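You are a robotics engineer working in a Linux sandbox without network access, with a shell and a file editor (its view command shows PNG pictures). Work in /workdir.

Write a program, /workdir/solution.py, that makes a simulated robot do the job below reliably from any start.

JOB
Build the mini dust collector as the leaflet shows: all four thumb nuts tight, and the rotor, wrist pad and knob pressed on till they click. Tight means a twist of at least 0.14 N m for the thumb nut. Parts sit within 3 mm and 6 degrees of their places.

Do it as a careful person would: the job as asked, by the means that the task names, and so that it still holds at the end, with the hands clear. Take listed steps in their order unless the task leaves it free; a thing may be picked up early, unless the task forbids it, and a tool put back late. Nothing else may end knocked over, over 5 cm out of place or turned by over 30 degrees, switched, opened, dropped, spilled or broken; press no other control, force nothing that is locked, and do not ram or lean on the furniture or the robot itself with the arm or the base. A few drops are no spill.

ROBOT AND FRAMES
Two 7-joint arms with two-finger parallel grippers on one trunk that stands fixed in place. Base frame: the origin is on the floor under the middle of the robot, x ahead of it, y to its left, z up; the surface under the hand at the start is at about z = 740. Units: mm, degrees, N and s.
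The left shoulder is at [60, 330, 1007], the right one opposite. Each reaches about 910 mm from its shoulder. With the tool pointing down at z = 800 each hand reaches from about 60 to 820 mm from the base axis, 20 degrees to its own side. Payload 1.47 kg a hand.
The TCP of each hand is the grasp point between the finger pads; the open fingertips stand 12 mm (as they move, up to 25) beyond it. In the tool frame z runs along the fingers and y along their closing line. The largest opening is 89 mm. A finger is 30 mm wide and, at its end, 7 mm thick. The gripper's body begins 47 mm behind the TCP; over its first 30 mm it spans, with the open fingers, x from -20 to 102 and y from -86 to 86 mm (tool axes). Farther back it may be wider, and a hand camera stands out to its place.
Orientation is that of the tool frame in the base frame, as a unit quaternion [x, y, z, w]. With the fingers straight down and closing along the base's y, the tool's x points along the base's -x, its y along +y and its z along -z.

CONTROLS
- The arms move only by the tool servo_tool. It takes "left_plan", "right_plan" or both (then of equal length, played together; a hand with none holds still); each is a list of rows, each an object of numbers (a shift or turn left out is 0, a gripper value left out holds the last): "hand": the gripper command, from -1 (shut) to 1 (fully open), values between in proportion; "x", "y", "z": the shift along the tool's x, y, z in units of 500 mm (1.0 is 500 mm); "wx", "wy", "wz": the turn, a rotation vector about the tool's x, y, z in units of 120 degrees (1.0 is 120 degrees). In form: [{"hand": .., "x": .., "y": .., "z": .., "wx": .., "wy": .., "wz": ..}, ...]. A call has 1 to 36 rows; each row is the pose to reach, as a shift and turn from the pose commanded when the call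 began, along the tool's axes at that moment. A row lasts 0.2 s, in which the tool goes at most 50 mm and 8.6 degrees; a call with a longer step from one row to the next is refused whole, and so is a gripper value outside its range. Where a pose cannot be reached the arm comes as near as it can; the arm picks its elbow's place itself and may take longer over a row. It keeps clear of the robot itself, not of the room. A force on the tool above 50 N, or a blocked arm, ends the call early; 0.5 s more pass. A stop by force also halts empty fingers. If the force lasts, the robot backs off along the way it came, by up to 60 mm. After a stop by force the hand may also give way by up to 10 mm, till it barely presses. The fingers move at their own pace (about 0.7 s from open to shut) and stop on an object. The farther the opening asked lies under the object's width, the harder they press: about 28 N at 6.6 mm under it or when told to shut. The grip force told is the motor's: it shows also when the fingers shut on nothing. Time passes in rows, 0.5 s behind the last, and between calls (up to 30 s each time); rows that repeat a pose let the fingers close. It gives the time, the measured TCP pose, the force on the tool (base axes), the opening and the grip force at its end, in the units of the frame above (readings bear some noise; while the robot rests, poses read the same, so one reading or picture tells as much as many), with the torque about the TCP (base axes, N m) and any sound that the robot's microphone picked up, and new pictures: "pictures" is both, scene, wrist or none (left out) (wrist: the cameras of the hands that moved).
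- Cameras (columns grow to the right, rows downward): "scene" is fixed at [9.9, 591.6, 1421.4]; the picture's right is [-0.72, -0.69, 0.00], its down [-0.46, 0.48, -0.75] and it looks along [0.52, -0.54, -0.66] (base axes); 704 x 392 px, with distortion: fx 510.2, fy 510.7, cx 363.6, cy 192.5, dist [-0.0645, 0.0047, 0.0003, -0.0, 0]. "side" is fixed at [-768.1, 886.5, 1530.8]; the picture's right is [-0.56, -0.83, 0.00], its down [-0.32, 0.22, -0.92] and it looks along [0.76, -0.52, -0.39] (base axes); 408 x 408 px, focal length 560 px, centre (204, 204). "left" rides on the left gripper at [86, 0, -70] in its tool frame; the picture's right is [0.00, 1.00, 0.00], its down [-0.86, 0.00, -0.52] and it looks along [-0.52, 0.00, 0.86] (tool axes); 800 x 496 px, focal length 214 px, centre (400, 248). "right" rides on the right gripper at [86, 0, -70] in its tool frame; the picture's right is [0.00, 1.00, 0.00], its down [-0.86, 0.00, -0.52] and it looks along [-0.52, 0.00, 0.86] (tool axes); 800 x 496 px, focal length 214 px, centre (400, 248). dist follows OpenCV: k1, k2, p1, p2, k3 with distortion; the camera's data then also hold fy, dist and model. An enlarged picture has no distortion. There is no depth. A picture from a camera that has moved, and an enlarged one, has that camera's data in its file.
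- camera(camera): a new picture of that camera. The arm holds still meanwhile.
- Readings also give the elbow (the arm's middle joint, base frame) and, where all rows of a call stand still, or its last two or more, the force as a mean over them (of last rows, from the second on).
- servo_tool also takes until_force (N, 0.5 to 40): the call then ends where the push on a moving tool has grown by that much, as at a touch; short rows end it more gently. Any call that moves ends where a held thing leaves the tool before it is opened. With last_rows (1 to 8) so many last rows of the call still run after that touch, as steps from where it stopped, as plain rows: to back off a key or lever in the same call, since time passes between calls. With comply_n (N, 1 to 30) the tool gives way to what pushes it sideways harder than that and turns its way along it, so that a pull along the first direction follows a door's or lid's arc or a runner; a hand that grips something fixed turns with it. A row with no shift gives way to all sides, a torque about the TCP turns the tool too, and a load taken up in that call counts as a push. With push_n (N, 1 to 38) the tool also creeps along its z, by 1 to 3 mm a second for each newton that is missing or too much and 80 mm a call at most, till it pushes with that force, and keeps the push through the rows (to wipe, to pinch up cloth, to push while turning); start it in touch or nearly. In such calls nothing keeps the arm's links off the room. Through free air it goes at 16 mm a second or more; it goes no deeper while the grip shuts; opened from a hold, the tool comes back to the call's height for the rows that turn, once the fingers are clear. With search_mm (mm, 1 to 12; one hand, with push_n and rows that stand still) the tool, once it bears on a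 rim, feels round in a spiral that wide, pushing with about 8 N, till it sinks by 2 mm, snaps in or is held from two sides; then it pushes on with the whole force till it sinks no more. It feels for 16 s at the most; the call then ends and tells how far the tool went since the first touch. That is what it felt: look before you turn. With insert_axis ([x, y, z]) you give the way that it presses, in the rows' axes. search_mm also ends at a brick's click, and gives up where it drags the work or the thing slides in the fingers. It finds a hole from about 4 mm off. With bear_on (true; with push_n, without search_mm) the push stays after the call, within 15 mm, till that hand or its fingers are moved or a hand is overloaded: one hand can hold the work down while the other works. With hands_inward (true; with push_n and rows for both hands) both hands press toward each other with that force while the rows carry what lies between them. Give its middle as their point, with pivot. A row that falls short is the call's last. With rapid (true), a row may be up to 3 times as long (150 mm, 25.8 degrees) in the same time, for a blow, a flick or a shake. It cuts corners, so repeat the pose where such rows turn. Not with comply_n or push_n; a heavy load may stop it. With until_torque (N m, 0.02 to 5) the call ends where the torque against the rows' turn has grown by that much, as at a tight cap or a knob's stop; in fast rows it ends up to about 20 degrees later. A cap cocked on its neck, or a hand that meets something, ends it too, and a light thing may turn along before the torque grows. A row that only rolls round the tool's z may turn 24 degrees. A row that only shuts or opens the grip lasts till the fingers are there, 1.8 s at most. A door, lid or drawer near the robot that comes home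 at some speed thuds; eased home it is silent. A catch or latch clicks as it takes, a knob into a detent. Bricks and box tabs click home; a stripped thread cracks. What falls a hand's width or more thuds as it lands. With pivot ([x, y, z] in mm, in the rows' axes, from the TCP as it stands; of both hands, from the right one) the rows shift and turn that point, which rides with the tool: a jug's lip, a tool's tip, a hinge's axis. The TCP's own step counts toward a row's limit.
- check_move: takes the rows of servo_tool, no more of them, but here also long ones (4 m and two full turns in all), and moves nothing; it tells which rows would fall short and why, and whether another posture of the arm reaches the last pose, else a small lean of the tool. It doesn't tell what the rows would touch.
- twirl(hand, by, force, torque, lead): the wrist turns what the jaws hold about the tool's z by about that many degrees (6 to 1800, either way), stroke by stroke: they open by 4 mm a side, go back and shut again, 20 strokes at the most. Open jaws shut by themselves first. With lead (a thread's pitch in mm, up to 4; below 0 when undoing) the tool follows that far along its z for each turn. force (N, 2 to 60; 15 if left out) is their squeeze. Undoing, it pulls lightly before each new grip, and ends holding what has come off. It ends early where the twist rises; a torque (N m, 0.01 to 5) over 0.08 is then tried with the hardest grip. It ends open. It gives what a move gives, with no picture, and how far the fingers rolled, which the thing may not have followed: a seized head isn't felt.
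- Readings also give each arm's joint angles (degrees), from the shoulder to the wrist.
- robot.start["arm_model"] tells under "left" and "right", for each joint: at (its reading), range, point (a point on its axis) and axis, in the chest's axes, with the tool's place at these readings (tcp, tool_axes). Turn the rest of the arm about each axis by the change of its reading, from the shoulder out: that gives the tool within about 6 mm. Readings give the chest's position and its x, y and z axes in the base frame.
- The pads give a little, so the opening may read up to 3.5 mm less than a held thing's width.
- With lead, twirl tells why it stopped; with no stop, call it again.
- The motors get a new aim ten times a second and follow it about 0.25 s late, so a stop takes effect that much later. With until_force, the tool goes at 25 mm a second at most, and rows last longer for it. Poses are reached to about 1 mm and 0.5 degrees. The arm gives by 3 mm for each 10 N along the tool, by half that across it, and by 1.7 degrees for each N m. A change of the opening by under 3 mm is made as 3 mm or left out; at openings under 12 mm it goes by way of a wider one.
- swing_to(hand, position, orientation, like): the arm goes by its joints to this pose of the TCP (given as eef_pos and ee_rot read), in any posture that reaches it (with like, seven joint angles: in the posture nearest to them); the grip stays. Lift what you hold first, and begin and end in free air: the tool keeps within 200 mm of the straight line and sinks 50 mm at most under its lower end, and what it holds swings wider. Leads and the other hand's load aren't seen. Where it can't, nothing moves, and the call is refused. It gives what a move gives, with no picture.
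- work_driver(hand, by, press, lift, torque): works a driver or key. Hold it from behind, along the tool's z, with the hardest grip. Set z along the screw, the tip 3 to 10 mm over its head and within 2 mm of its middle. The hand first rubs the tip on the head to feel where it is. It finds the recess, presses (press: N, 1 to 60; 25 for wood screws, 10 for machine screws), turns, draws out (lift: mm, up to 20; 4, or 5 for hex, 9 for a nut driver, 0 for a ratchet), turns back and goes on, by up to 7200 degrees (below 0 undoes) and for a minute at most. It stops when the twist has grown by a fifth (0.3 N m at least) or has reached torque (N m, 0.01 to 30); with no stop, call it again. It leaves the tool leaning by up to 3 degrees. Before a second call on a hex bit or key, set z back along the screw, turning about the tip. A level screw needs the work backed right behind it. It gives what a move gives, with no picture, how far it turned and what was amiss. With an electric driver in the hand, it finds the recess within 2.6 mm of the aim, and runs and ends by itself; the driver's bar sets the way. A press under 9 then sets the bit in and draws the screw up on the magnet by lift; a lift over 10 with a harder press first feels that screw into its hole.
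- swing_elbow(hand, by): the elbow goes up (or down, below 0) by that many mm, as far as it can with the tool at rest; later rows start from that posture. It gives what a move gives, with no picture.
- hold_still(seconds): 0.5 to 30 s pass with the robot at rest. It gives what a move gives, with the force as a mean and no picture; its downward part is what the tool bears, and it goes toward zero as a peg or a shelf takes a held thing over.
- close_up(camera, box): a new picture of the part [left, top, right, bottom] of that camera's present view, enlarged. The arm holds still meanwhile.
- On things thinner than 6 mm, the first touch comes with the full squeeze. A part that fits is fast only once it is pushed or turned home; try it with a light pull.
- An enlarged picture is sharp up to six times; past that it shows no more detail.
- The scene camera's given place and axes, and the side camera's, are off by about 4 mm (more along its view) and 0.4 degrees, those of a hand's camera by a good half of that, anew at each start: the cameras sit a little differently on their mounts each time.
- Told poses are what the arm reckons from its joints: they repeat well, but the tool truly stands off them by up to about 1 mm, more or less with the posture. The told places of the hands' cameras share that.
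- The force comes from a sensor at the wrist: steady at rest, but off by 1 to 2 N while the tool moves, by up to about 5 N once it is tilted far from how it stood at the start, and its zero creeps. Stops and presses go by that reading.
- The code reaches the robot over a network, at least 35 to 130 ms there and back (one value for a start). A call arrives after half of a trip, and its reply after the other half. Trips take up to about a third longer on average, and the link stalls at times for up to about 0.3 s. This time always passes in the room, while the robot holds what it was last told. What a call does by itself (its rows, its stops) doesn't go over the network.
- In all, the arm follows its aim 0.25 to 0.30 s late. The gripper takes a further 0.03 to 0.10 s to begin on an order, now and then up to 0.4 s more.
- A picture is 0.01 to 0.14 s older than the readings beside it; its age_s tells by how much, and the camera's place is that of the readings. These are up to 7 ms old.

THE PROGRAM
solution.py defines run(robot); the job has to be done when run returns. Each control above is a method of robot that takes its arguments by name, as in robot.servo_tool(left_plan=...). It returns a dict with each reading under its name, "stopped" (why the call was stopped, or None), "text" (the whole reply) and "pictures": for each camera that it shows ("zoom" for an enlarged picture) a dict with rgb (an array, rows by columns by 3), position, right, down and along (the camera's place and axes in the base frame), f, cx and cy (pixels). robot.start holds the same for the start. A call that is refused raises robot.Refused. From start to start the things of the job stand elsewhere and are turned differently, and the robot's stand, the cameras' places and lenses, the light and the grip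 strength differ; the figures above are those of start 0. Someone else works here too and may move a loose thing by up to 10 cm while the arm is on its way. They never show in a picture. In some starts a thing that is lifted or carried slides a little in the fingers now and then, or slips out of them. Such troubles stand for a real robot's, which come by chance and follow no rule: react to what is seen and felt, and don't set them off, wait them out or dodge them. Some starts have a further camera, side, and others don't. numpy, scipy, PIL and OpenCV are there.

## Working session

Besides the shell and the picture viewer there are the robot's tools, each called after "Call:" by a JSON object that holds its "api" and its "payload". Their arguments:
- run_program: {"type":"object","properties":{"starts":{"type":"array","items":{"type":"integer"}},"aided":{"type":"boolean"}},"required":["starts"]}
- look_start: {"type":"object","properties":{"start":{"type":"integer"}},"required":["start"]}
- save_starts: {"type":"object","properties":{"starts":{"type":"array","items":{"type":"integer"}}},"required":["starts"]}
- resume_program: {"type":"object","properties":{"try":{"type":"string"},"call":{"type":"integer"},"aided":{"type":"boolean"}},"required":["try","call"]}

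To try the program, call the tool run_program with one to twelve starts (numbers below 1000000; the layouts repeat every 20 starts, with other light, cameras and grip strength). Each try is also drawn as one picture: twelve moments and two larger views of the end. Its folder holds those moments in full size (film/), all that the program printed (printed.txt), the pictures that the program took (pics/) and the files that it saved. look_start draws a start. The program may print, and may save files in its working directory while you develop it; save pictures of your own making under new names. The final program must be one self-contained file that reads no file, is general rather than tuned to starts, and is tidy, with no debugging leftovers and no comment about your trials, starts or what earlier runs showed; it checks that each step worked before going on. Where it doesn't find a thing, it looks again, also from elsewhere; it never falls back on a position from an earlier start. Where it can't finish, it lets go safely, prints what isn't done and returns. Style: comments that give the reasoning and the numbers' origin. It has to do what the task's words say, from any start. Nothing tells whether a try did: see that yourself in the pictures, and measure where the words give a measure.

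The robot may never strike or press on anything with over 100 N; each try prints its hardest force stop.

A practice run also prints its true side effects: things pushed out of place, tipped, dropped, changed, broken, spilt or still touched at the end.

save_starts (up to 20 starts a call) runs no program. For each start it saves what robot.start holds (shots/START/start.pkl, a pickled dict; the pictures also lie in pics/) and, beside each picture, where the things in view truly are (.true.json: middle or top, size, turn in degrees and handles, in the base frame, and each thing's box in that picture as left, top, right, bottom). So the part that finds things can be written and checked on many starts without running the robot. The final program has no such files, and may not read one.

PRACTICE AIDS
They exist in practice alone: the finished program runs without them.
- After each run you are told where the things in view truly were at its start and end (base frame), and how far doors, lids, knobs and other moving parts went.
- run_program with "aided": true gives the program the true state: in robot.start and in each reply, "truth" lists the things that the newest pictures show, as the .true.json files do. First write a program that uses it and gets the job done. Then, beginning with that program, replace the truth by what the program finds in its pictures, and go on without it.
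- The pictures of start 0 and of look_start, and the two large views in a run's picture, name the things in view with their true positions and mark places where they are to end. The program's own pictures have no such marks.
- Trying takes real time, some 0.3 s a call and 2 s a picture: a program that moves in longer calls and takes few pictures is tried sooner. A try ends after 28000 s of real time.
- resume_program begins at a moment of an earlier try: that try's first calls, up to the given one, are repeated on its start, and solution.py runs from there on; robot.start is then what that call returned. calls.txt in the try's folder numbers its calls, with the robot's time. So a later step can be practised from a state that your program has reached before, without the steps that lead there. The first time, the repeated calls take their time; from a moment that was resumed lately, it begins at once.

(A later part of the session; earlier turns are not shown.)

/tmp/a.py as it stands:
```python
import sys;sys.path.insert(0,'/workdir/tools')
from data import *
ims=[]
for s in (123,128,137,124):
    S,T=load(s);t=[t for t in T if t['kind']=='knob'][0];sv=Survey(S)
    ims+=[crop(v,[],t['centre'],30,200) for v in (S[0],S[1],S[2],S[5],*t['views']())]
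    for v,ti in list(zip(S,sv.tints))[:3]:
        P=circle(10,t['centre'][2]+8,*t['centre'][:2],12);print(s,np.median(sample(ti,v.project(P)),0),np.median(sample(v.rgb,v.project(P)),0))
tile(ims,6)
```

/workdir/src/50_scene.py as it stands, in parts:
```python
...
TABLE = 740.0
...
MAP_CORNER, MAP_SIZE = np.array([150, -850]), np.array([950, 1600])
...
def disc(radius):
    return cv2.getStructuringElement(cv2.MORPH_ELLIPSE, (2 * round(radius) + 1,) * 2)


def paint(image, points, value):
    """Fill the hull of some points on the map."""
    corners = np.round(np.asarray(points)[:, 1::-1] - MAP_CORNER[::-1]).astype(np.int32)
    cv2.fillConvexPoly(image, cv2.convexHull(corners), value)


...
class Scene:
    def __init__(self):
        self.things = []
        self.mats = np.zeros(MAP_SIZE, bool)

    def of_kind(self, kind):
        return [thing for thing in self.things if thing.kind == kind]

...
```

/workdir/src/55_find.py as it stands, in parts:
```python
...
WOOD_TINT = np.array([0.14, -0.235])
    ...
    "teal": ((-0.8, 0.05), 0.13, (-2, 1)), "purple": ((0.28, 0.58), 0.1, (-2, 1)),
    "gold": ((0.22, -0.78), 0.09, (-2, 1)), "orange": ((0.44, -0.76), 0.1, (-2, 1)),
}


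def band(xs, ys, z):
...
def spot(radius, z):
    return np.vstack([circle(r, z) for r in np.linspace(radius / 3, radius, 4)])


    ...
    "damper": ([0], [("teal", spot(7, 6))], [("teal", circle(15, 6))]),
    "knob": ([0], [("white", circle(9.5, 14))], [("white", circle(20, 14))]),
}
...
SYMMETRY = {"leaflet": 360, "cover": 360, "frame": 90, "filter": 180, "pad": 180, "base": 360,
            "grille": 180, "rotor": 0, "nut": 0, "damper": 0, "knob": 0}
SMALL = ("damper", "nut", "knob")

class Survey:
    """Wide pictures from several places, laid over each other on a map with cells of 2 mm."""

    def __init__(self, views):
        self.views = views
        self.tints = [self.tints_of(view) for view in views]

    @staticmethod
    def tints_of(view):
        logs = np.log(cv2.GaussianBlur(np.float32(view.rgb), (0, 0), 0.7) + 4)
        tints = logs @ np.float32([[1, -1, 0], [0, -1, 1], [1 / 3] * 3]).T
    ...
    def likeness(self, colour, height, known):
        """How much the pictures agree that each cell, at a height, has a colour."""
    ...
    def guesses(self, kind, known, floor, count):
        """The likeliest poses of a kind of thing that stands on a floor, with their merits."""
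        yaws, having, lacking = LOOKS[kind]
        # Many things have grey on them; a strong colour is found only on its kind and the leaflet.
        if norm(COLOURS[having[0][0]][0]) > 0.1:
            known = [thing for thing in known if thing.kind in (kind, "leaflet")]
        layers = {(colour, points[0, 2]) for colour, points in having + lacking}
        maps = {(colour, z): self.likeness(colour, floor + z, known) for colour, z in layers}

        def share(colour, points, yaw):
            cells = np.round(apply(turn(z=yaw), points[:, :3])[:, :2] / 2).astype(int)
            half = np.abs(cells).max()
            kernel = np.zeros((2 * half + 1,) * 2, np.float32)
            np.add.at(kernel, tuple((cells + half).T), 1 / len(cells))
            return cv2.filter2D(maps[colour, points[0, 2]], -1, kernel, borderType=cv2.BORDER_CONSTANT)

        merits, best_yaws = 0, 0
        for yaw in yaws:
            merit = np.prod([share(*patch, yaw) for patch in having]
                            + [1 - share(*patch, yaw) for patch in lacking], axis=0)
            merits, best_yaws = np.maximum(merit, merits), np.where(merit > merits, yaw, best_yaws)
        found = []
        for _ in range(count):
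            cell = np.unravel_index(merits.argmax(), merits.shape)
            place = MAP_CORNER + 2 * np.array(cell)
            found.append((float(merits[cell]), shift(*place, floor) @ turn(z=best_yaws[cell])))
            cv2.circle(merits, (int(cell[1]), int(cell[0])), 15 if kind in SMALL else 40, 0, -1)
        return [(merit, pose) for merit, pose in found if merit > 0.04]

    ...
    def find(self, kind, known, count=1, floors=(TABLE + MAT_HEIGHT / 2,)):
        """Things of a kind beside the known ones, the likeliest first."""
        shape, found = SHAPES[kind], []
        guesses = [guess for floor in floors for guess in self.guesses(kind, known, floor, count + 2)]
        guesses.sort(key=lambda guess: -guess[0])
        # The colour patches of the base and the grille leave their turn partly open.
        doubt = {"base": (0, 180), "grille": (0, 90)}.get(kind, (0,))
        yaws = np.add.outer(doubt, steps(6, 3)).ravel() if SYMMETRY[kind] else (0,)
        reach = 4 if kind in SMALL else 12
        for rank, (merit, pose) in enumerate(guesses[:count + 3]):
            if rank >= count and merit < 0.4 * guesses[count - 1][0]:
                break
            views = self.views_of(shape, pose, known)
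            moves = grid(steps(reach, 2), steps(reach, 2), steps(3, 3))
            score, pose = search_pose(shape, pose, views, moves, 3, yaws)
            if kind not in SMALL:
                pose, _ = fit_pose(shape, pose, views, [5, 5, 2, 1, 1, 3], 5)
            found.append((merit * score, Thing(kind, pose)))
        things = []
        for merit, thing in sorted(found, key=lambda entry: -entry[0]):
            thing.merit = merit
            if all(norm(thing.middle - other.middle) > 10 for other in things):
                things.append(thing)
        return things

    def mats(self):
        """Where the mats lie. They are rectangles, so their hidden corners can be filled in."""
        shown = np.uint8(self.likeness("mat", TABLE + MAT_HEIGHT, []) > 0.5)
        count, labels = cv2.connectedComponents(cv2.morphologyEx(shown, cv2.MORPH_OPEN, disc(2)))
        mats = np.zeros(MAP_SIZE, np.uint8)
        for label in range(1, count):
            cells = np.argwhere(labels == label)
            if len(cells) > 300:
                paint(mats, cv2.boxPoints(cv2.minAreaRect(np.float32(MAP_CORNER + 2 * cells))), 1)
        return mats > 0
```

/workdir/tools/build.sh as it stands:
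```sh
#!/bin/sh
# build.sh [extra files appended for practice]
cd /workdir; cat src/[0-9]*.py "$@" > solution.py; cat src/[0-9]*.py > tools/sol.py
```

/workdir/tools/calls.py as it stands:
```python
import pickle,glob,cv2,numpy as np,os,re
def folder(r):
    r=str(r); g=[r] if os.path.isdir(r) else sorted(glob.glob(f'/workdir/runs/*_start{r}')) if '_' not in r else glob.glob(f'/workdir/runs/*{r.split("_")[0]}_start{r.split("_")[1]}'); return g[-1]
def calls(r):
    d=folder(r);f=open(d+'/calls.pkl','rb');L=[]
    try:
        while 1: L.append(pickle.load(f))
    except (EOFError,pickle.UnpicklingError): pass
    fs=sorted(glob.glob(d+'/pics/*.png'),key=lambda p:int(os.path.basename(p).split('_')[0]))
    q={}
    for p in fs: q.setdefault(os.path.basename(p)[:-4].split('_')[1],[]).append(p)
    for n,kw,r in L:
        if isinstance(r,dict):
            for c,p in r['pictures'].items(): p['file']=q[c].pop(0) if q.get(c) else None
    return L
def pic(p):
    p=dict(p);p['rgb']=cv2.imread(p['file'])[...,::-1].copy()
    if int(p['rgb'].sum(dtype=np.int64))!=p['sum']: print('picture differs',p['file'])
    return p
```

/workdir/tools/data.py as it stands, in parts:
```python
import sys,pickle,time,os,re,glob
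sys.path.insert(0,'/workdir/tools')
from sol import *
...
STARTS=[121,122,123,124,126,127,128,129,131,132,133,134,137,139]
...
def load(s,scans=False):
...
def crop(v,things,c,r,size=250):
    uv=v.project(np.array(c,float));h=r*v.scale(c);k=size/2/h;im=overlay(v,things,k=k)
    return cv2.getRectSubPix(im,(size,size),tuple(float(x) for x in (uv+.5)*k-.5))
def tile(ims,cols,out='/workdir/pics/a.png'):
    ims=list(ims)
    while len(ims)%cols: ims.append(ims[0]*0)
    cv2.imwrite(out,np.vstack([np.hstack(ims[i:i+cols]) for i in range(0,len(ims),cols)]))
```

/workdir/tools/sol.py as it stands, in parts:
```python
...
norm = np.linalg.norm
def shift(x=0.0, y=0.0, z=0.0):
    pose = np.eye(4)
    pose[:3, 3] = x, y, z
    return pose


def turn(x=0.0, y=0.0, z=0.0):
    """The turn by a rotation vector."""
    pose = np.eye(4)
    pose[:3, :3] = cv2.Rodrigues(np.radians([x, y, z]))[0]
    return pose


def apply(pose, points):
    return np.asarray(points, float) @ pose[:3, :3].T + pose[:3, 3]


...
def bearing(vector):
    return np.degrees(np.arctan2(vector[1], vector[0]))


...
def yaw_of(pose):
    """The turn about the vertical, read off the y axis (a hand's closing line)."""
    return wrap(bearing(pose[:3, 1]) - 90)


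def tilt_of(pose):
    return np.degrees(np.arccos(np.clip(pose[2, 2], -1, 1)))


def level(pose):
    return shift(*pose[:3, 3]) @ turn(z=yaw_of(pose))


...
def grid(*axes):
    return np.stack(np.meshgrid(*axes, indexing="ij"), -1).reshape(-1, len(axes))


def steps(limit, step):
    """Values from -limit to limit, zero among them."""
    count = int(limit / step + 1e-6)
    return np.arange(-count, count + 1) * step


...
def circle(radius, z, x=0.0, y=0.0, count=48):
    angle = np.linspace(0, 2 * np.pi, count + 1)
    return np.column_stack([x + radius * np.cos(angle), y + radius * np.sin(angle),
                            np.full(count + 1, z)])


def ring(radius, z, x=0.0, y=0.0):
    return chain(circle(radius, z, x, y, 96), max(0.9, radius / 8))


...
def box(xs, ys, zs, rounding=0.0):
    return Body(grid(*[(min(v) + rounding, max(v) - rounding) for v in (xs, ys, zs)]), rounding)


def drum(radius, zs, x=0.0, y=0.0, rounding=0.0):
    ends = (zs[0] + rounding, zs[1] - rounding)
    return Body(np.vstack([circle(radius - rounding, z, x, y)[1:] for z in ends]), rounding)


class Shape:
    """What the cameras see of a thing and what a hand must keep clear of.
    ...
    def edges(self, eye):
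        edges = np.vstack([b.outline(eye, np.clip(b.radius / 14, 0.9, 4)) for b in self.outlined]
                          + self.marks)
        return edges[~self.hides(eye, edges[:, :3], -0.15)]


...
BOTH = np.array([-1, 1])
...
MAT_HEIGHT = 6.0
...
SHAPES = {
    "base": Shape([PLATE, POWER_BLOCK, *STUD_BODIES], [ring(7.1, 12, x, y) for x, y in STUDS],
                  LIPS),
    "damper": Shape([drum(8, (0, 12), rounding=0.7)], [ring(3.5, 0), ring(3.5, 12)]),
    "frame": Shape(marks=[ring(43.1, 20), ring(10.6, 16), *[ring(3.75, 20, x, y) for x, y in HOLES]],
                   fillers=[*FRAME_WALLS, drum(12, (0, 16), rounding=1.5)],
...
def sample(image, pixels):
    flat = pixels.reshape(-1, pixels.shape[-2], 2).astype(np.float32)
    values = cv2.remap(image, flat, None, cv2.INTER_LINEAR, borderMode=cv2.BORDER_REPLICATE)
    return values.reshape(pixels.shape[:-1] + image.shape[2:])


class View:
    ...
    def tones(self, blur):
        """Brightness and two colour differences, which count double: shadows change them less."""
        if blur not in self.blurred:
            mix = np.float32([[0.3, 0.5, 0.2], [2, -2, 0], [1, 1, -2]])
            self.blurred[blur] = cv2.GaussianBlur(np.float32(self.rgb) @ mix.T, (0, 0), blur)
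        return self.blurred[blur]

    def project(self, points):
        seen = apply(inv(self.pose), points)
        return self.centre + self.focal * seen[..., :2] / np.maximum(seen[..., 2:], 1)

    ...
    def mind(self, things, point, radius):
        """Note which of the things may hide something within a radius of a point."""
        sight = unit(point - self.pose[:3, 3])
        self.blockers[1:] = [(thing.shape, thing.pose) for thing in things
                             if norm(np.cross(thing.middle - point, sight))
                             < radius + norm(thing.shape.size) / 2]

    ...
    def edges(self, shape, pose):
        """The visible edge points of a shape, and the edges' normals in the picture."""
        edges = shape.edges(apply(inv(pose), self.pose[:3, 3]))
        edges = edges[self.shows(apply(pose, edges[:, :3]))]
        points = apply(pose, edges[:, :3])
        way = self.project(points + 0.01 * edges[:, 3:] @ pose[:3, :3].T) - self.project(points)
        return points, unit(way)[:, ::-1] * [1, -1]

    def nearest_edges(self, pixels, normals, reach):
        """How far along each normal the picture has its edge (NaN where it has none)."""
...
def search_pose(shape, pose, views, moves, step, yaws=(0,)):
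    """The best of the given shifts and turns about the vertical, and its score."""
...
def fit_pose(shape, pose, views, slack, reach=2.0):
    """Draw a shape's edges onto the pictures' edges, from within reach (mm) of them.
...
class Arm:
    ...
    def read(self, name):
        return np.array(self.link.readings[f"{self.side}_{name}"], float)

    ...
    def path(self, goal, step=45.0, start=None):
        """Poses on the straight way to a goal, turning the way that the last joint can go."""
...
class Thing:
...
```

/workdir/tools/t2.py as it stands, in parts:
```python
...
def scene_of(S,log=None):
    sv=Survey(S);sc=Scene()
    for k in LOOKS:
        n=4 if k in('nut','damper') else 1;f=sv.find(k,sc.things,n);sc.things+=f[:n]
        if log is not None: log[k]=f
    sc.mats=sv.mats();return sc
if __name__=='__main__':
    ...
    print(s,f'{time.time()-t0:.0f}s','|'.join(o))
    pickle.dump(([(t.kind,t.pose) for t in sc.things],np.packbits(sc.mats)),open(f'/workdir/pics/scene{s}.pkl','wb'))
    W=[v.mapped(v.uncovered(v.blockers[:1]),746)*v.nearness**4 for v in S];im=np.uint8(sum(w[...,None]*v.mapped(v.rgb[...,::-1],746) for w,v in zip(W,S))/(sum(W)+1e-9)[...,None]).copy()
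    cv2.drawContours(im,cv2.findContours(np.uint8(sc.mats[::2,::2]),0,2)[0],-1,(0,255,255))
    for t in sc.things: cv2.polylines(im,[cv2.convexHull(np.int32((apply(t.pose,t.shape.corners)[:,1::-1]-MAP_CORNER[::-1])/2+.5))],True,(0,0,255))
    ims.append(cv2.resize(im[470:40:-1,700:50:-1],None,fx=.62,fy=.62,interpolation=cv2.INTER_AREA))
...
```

View /workdir/pics/a.png

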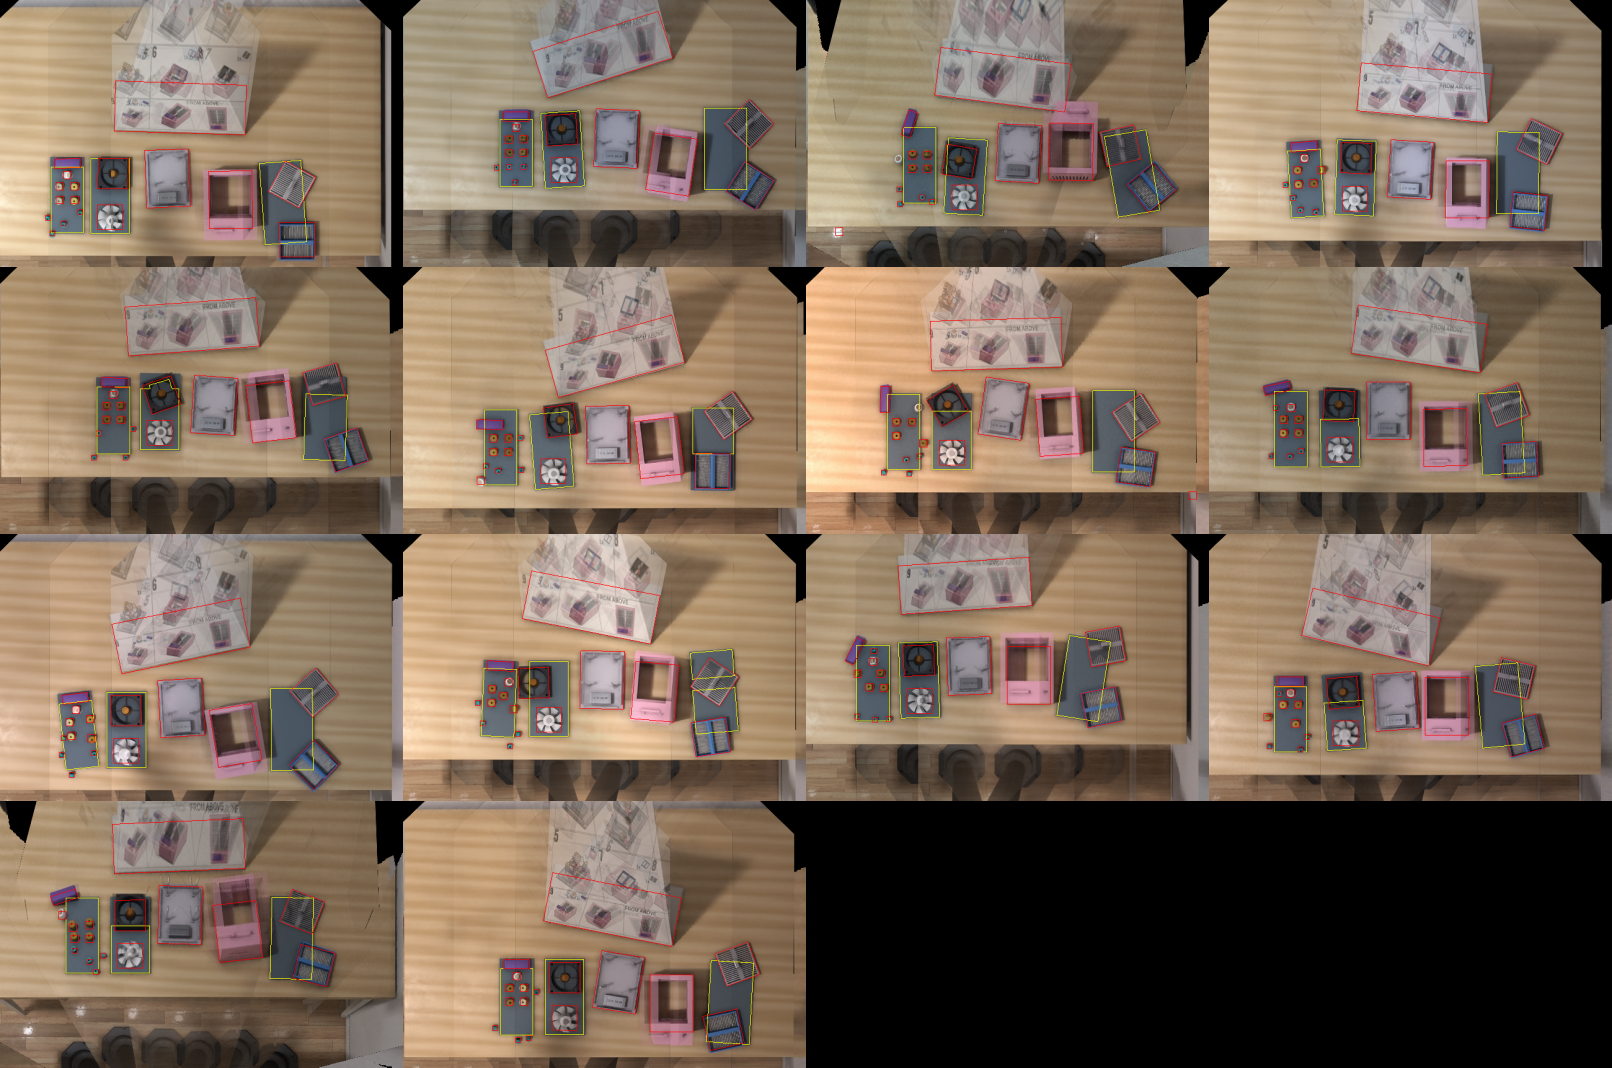

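```bash
cd /workdir && rm pics/a.png; sed -i 's/S,T=load(s);/S,T=load(s,1);/' /tmp/a.py && python3 /tmp/a.py 2>&1 | tail -12
```

```text
123 [ 0.07 -0.05  0.2 ] [211. 214. 203.]
123 [ 0.05 -0.05  0.27] [193. 194. 192.]
123 [-0.14  0.11 -0.25] [ 78.  93. 106.]
128 [ 0.07 -0.07 -0.4 ] [167. 145. 134.]
128 [-0.05 -0.01  0.35] [253. 242. 231.]
128 [-0.03  0.02  0.41] [244. 225. 215.]
137 [ 0.04 -0.04  0.05] [151. 147. 139.]
137 [ 0.04 -0.05  0.09] [144. 125. 125.]
137 [ 0.1  -0.24  0.26] [175. 152. 118.]
124 [ 0.07 -0.06 -0.39] [135. 128. 126.]
124 [ 0.02 -0.02  0.33] [235. 234. 238.]
124 [-0.13  0.09 -0.23] [ 95. 110. 124.]
```

View /workdir/pics/a.png

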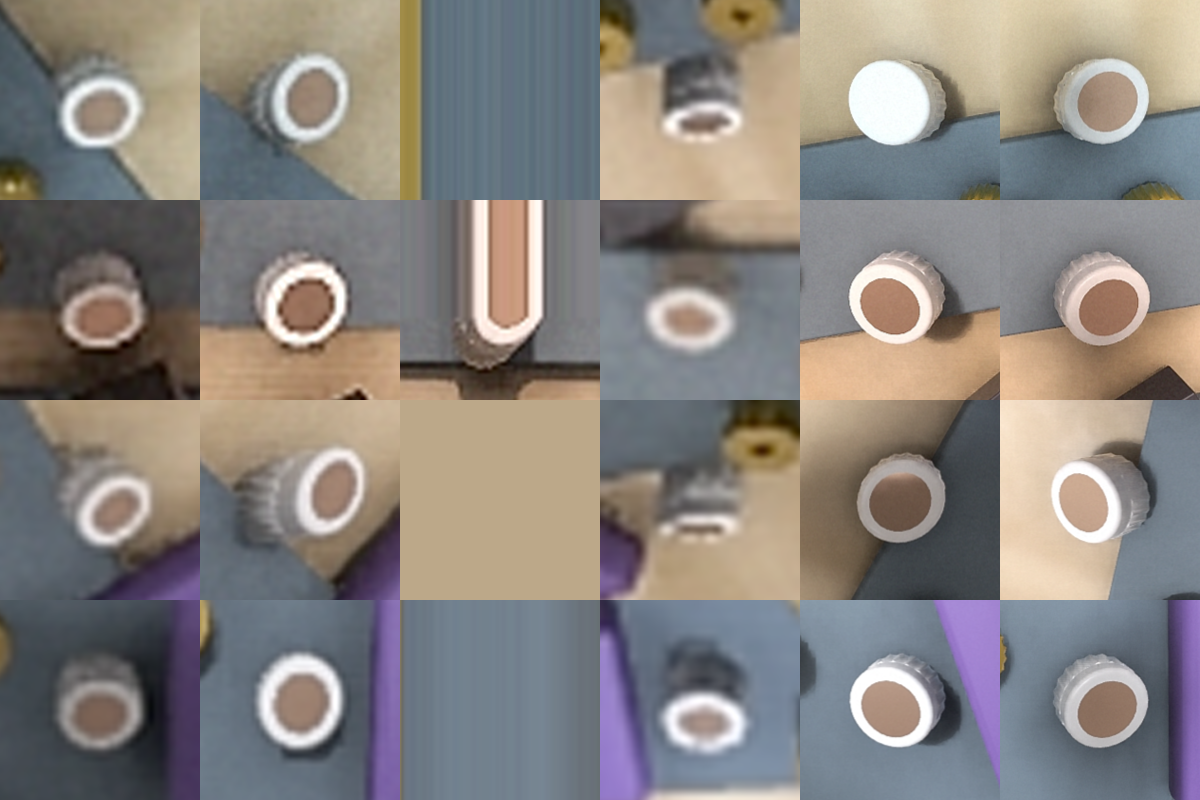

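```bash
cd /workdir && python3 - <<'E'
p='/workdir/src/55_find.py';s=open(p).read()
s=s.replace('''"orange": ((0.44, -0.76), 0.1, (-2, 1)),
''','''"orange": ((0.44, -0.76), 0.1, (-2, 1)),
    "ivory": ((0.02, -0.02), 0.1, (-0.25, 2)), "copper": ((0.24, -0.175), 0.04, (-1, 0)),
    "wood": (WOOD_TINT, 0.03, (-0.25, 1)),
''')
s=s.replace('''    "knob": ([0], [("white", circle(9.5, 14))], [("white", circle(20, 14))]),''','''    "knob": ([0], [("ivory", circle(10, 16)), ("copper", spot(5, 16))], [("ivory", circle(22, 16))]),''')
s=s.replace('''            merit = np.prod([share(*patch, yaw) for patch in having]
                            + [1 - share(*patch, yaw) for patch in lacking], axis=0)
''','''            # Only the first colour is a must: the others may be lost in a gleam.
            merit = np.prod([share(*having[0], yaw)]
                            + [0.25 + 0.75 * share(*patch, yaw) for patch in having[1:]]
                            + [1 - share(*patch, yaw) for patch in lacking], axis=0)
''')
open(p,'w').write(s)
E
sh tools/build.sh; cat > /tmp/a.py <<'E'
import sys;sys.path.insert(0,'/workdir/tools')
from data import *
ims=[]
for s in STARTS[:12]:
    S,T=load(s);sv=Survey(S);w=sv.likeness('wood',740,[]);m=sv.likeness('mat',746,[])
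    K=[Thing(*t) for t in pickle.load(open(f'/workdir/pics/scene{s}.pkl','rb'))[0] if t[0]!='knob'];f=sv.find('knob',K);t=[t for t in T if t['kind']=='knob'][0]
    print(s,[(round(x.merit*100),round(norm(x.middle-t['centre']))) for x in f],end='; ')
    ims.append(cv2.resize(np.uint8(np.dstack([m,w,w])*255)[::-1,::-1],None,fx=.4,fy=.4,interpolation=cv2.INTER_AREA))
tile(ims,4)
E
python3 /tmp/a.py 2>&1 | tail
```

```text
121 [(28, 1)]; 122 [(37, 1)]; 123 [(29, 1)]; 124 [(39, 0)]; 126 [(35, 1)]; 127 [(20, 2)]; 128 [(26, 1)]; 129 [(40, 3)]; 131 [(31, 1)]; 132 [(35, 0)]; 133 [(41, 1)]; 134 [(37, 3)]; 
```

View /workdir/pics/a.png

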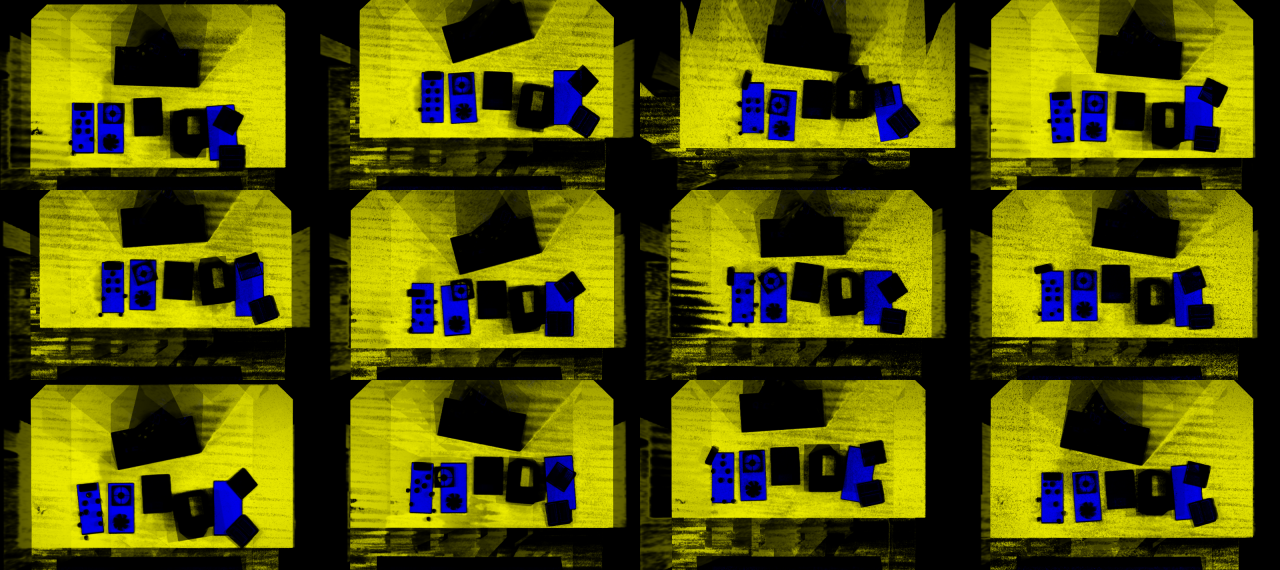

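```bash
cd /workdir && python3 - <<'E'
p='/workdir/src/55_find.py';s=open(p).read()
s=s[:s.index('    def mats(self):')]+'''    def patches(self, colour, height, least):
        """The map's points in each patch of a colour that is larger than some area."""
        shown = np.uint8(cv2.blur(self.likeness(colour, height, []), (3, 3)) > 0.5)
        opened = cv2.morphologyEx(shown, cv2.MORPH_OPEN, disc(np.sqrt(least) / 20))
        count, labels, stats, _ = cv2.connectedComponentsWithStats(opened)
        return [MAP_CORNER + 2 * np.argwhere(labels == label) for label in range(1, count)
                if 4 * stats[label, cv2.CC_STAT_AREA] > least]

    def map_ground(self, scene):
        for points in self.patches("mat", TABLE + MAT_HEIGHT, 1200):
            paint(scene.mats, points, 1)
        for points in self.patches("wood", TABLE, 40000):
            scene.bare[tuple((points - MAP_CORNER).T)] = 1
        scene.bare = cv2.dilate(scene.bare, np.ones((2, 2)))


def leanings(kind, pose):
    """The ways that a loose part may lie: flat, tipped over a mat's edge, or fallen over."""
    shape = SHAPES[kind]
    turns = [np.eye(4)]
    if kind in SMALL:
        for tilt, count in ((18, 8), (36, 12), (90, 20), (180, 1)):
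            turns += [turn(z=360 * k / count) @ turn(y=tilt) for k in range(count)]
    else:
        tips = {"pad": steps(18, 9)}.get(kind, [0])
        turns = [turn(z=yaw) @ turn(x=tip) for yaw in doubtful_yaws(kind) for tip in tips]
    middle = shift(*apply(pose, shape.middle)) @ turn(z=yaw_of(pose))
    return [middle @ each @ shift(*-shape.middle) for each in turns]


def locate(kind, pose, views):
    """A loose part's pose from close pictures, within 12 mm of a guess, and the share borne out."""
    shape = SHAPES[kind]
    slack = [3, 3, 3, 15, 15, 15] if kind in SMALL else [3, 3, 3, 6, 6, 4]
    near = grid(*[steps(4, 2)] * 3)
    best = (pose, 0.0)
    for reach in (0, 12):
        _, pose = search_pose(shape, pose, views, grid(*[steps(reach, 3)] * 3), 3)
        tries = sorted((search_pose(shape, guess, views, near, 2) for guess in leanings(kind, pose)),
                       key=lambda found: -found[0])
        for _, guess in tries[:3]:
            rough, _ = fit_pose(shape, guess, views, slack, 2 if kind in SMALL else 5)
            best = max(best, fit_pose(shape, rough, views, slack, 1), key=lambda fit: fit[1])
        if best[1] > 0.65:
            break
    return best
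'''
s=s.replace('''        # The colour patches of the base and the grille leave their turn partly open.
        doubt = {"base": (0, 180), "grille": (0, 90)}.get(kind, (0,))
        yaws = np.add.outer(doubt, steps(6, 3)).ravel() if SYMMETRY[kind] else (0,)
''','').replace("moves, 3, yaws)","moves, 3, doubtful_yaws(kind))")
s=s.replace('''

class Survey:''','''

def doubtful_yaws(kind):
    """Turns to try. The colours of the base and the grille don't tell which way these face."""
    doubt = {"base": (0, 180), "grille": (0, 90)}.get(kind, (0,))
    return np.add.outer(doubt, steps(6, 3)).ravel() if SYMMETRY[kind] else (0,)


class Survey:''')
open(p,'w').write(s)
p='/workdir/src/50_scene.py';s=open(p).read()
s=s.replace("        self.mats = np.zeros(MAP_SIZE, bool)\n","        self.mats = np.zeros(MAP_SIZE, np.uint8)\n        self.bare = np.zeros(MAP_SIZE, np.uint8)\n")
open(p,'w').write(s)
p='/workdir/tools/t2.py';s=open(p).read()
s=s.replace("sc.mats=sv.mats();","sv.map_ground(sc);").replace("np.packbits(sc.mats))","np.packbits(sc.mats),np.packbits(sc.bare))").replace("-1,(0,255,255))\n","-1,(0,255,255));cv2.drawContours(im,cv2.findContours(np.uint8(sc.bare[::2,::2]),1,2)[0],-1,(255,0,0))\n")
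open(p,'w').write(s)
open('/workdir/tools/data.py','a').write('''def saved_scene(s):
    th,m,b=pickle.load(open(f'/workdir/pics/scene{s}.pkl','rb'));sc=Scene();sc.things=[Thing(*t) for t in th];sc.mats,sc.bare=(np.unpackbits(x).reshape(MAP_SIZE) for x in(m,b));return sc
''')
E
sh tools/build.sh; cd tools; python3 t2.py 2>&1 | tail -14 | cut -c1-9,120-; cat > t3.py <<'E'
from data import *
ims=[];E={}
for s in map(int,sys.argv[1:]) if sys.argv[1:] else STARTS:
    S,T=load(s,1);sc=saved_scene(s);o=[];t0=time.time();fine=[]
    for t in T:
        th=min(sc.of_kind(t['kind']),key=lambda x:norm(x.middle-t['centre']));V=t['views']()
        for v in V: v.mind([x for x in sc.things if x is not th],th.middle,th.shape.radius)
        P,sh=locate(th.kind,th.pose,V);th.pose=P;e=th.middle-t['centre'];k=th.kind
        tl=tilt_of(P);tl=min(tl,180-tl) if k=='damper' else tl;tt=min(t['tilt'],180-t['tilt']) if k=='damper' else t['tilt']
        y=abs((bearing(P[:3,0])-t['yaw']+SYMMETRY[k]/2)%SYMMETRY[k]-SYMMETRY[k]/2) if SYMMETRY[k] else 0
        E.setdefault(k,[]).append([sh,*e,tl-tt,y])
        if sh<.6 or norm(e)>2.5 or abs(tl-tt)>3 or y>2: o.append(f'{k} {sh:.2f} {e} t{tl:.0f}/{tt} y{y:.0f}');ims+=[crop(v,[(th.shape,P)],th.middle,th.shape.radius*1.6+6) for v in V]
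    print(s,f'{time.time()-t0:.0f}s',' | '.join(o))
    pickle.dump([(t.kind,t.pose) for t in sc.things],open(f'/workdir/pics/fine{s}.pkl','wb'))
for k,e in E.items(): e=np.array(e);print(k,'share',np.percentile(e[:,0],[0,10,50]),'mean',e[:,1:].mean(0),'sd',e[:,1:].std(0))
if ims: tile(ims[:36],6)
E
python3 t3.py 2>&1 | tail -26
```

```text
121 12s lam 31/0 e2|kno 28/0 e1
122 13s lam 36/0 e4|kno 37/0 e1
123 13s lm 38/0 e3|kno 29/0 e1
124 12s lam 39/0 e2|kno 39/0 e0
126 13s ldam 43/0 e4|kno 35/0 e1
127 13s lam 44/0 e4|kno 20/0 e2
128 13s ldam 38/0 e2|kno 26/0 e1
129 14s lam 35/0 e4|kno 40/0 e3
131 14s lam 35/0 e3|kno 31/0 e1
132 14s ldam 42/0 e2|kno 35/0 e0
133 13s lam 40/0 e1|kno 41/0 e1
134 13s lam 39/0 e3|kno 37/0 e3
137 13s l|dam 37/0 e2|kno 17/4 e5
139 13s lam 38/0 e3|kno 34/0 e1
121 6s nut 0.88 [-0.16 -0.84 -0.8 ] t4/0 y0 | nut 0.86 [-0.16 -0.84 -0.58] t5/0 y0 | pad 0.77 [-0.02 -0.58 -0.48] t4/0 y0
122 6s pad 0.94 [ 0.61  0.36 -0.46] t7/0 y0 | knob 0.97 [ 0.72  0.45 -0.1 ] t179/0 y0
123 5s nut 0.83 [-0.32 -0.62  0.07] t4/0 y0 | knob 0.84 [-0.69  0.18  0.49] t168/17 y0
124 6s pad 0.87 [-0.34 -0.27  1.17] t22/0 y1
126 6s nut 0.78 [ 0.01  0.55 -0.17] t3/0 y0 | pad 0.94 [0.26 0.32 0.14] t5/0 y0 | knob 0.95 [0.62 0.39 0.33] t179/0 y0
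127 6s nut 0.78 [-1.04  0.01 -0.13] t3/0 y0 | nut 0.78 [-0.77 -0.05  0.05] t3/0 y0 | nut 0.81 [-0.59 -0.06 -0.35] t3/0 y0 | pad 0.81 [-0.81  0.12  0.14] t7/0 y0
128 6s 
129 7s knob 0.95 [ 0.67 -0.93  0.8 ] t178/0 y0
131 6s nut 0.83 [-0.45  0.29 -0.25] t3/0 y0 | pad 0.80 [-0.16  0.03 -0.65] t4/0 y0
132 5s grille 0.74 [-0.34  0.31 -0.35] t0/0 y90 | nut 0.87 [-0.65 -0.27 -0.49] t4/0 y0 | nut 0.87 [-0.72 -0.32 -0.42] t3/0 y0 | pad 0.85 [-0.79  0.22  2.  ] t20/0 y0
133 5s pad 0.89 [-0.   -0.6   0.19] t14/10 y0 | knob 0.89 [-0.75 -0.44 -1.12] t177/0 y0
134 5s nut 0.84 [ 0.01  1.09 -0.14] t4/0 y0 | pad 0.88 [0.1  1.33 2.72] t20/0 y0
137 5s nut 0.80 [ 0.34 -0.45 -0.16] t3/0 y0
139 5s pad 0.94 [-1.35 -0.19 -0.83] t4/0 y0 | knob 1.00 [-0.8  -0.23 -0.57] t180/0 y0
base share [0.69 0.75 0.79] mean [0.01 0.03 0.52 0.23 0.23] sd [0.64 0.64 0.4  0.16 0.18]
damper share [0.83 0.89 0.97] mean [0.03 0.04 0.05 0.15 0.  ] sd [0.6  0.51 0.4  0.44 0.  ]
frame share [0.9  0.92 0.97] mean [-0.02  0.04  0.    0.25  0.23] sd [0.54 0.73 0.26 0.15 0.22]
cover share [0.94 0.94 0.98] mean [-0.25  0.2  -0.07  0.15  0.24] sd [0.54 0.65 0.27 0.09 0.17]
filter share [0.86 0.92 0.99] mean [-0.14  0.24  0.19  0.18  0.2 ] sd [0.48 0.55 0.38 0.2  0.15]
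grille share [0.74 0.8  0.9 ] mean [-0.07  0.36 -0.13  0.2   6.67] sd [ 0.49  0.38  0.38  0.11 23.  ]
nut share [0.78 0.8  0.84] mean [-0.06 -0.16 -0.22  1.83  0.  ] sd [0.64 0.59 0.34 1.19 0.  ]
rotor share [0.84 0.89 1.  ] mean [-0.98  0.24 -0.13  1.65  0.  ] sd [0.5  0.66 0.39 0.39 0.  ]
pad share [0.77 0.78 0.88] mean [-0.11 -0.07  0.01  6.92  0.27] sd [0.58 0.56 1.15 7.58 0.24]
knob share [0.84 0.9  0.98] mean [-0.    0.12 -0.03 75.02  0.  ] sd [ 0.55  0.56  0.53 86.06  0.  ]
```

```bash
cd /workdir && cat > /tmp/a.py <<'E'
import sys;sys.path.insert(0,'/workdir/tools')
from data import *
ims=[]
for s,k,i in ((134,'nut',0),(127,'nut',1),(124,'pad',0),(128,'pad',0),(124,'rotor',0),(132,'grille',0)):
    S,T=load(s,1);t=[t for t in T if t['kind']==k][i];V=t['views']();sh=SHAPES[k]
    if t['tilt']: P=min([p for kk,p in pickle.load(open(f'/workdir/pics/fine{s}.pkl','rb')) if kk==k],key=lambda p:norm(p[:3,3]-t['centre']))
    else: P=fit_pose(sh,shift(*t['centre'][:2],t['foot_top_z'][0])@turn(z=t['yaw']),V,[2,2,.05,.01,.01,1])[0]
    ims+=[crop(v,[(sh,P)],apply(P,sh.middle),sh.radius*(1.5 if k=='nut' else .75 if k=='rotor' else 1.05),440) for v in V]
tile(ims,4)
E
python3 /tmp/a.py 2>&1 | tail
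```

```text
(no output)
```

View /workdir/pics/a.png

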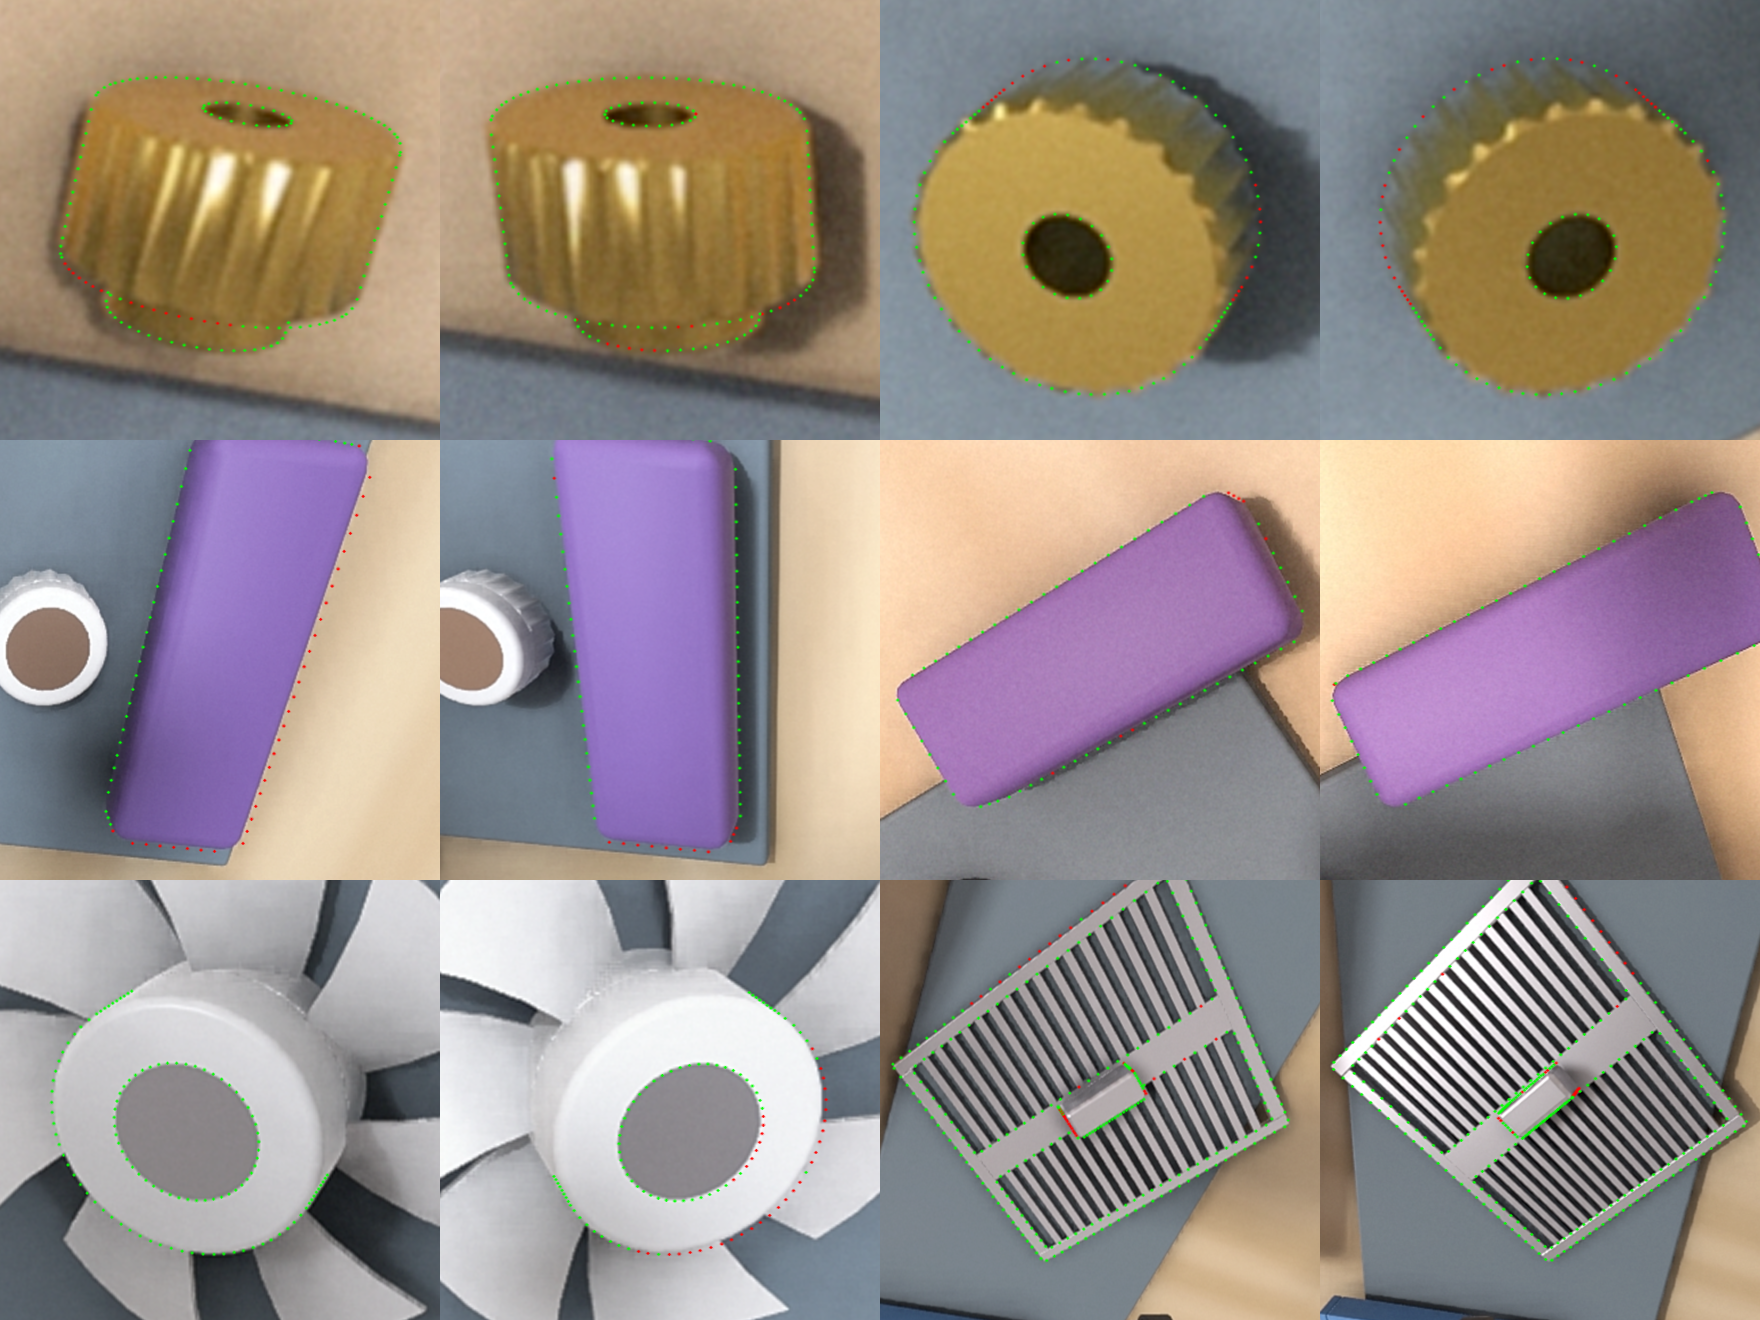

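```bash
cd /workdir && cat > /tmp/a.py <<'E'
import sys;sys.path.insert(0,'/workdir/tools')
from data import *
from scipy.optimize import minimize
def cases(k,n):
    C=[]
    for s in STARTS:
        S,T=load(s,1)
        for t in [t for t in T if t['kind']==k and not t['tilt']][:1]: C.append([shift(*t['centre'][:2],t['foot_top_z'][0])@turn(z=t['yaw']),t['views']()]);sz=t['size'],t['foot_top_z']
        if len(C)>=n: break
    print(k,sz);return C
def cost(sh,C):
    tot=0
    for c in C:
        P=c[0];Q,_=fit_pose(sh,P,c[1],[2,2,.15,.02,.02,1],1.5);c[0]=Q.copy();c[0][2,3]=P[2,3];c[0]=level(c[0])
        for v in c[1]:
            p,n=v.edges(sh,Q);e=np.nan_to_num(v.nearest_edges(v.project(p),n,4),nan=4);tot+=np.mean(e*e/(e*e+1))
    return tot/len(C)/2
def tune(f,x,C,st=.5):
    x=np.array(x,float);b=cost(f(*x),C);b=cost(f(*x),C);print('start',round(b,3))
    for st in(st,st,st/2,st/4):
        for i in range(len(x)):
            for d in(st,-st):
                y=x.copy();y[i]+=d;c=cost(f(*y),C)
                if c<b-1e-4: b,x=c,y;break
    print(x,round(b,3))
tune(lambda a,b,h,r,z0:Shape([box(a*BOTH,b*BOTH,(z0,h),r)]),[42,15,16,3.5,0],cases('pad',7),1)
tune(lambda a,z,r,t,h:Shape([drum(a,(z,16),rounding=r),drum(6.8,(0,4),rounding=.5)],[ring(3.2,0),ring(h,16),ring(t,16)]),[11,3.5,.85,10.6,3.2],cases('nut',7),.25)
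C=cases('grille',3)
for P,V in C:
    P=fit_pose(SHAPES['grille'],P,V,[2,2,1,1,1,1])[0];y=np.arange(-58,58,.1);v=V[0]
    pr=np.mean([sample(v.tones(.9),v.project(apply(P,grid([x],y,[3]))))[:,0] for x in(-40,-30,-20,20,30,40)],0);g=np.gradient(pr);i=[j for j in range(3,len(y)-3) if abs(g[j])==abs(g[max(0,j-10):j+11]).max() and abs(g[j])>abs(g).max()*.3];print(y[i].round(1))
E
python3 /tmp/a.py 2>&1 | tail -20
```

```text
pad ([84.0, 30.0, 17.0], [746.0, 763.0])
start 0.133
[42.   15.   16.25  3.75  0.  ] 0.109
nut ([22.0, 22.0, 16.0], [746.0, 762.0])
start 0.334
[11.    3.75  1.04 10.66  3.08] 0.318
grille ([112.0, 112.0, 16.0], [746.0, 762.0])
[-55.9 -51.  -46.3 -43.5 -40.3 -37.5 -34.1 -31.4 -28.2 -25.4 -22.2 -19.4 -16.1 -13.4 -10.2  -7.4  -4.2  -1.3   1.7   4.6   7.8  10.7  13.8  16.7  19.9  22.6  25.9  28.7  31.9  34.6  37.9  40.8  43.8
  46.6  51. ]
[-50.9 -49.  -46.6 -43.5 -40.4 -37.5 -34.4 -31.4 -28.3 -25.4 -22.4 -19.4 -16.3 -13.4 -10.3  -7.4  -4.3  -1.3   1.8   4.6   7.7  10.7  13.8  16.6  19.9  22.6  25.9  28.7  31.9  34.7  37.9  40.7  43.9
  46.6  51.6  56.3]
[-50.8 -46.4 -43.5 -40.4 -37.5 -34.5 -31.5 -28.4 -25.4 -22.4 -19.3 -16.4 -13.4 -10.4  -7.5  -4.4  -1.3   1.7   4.6   7.7  10.6  13.6  16.7  19.7  22.6  25.7  28.6  31.7  34.5  37.8  40.5  43.8  46.5
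  49.5  51.1  56.3]
```

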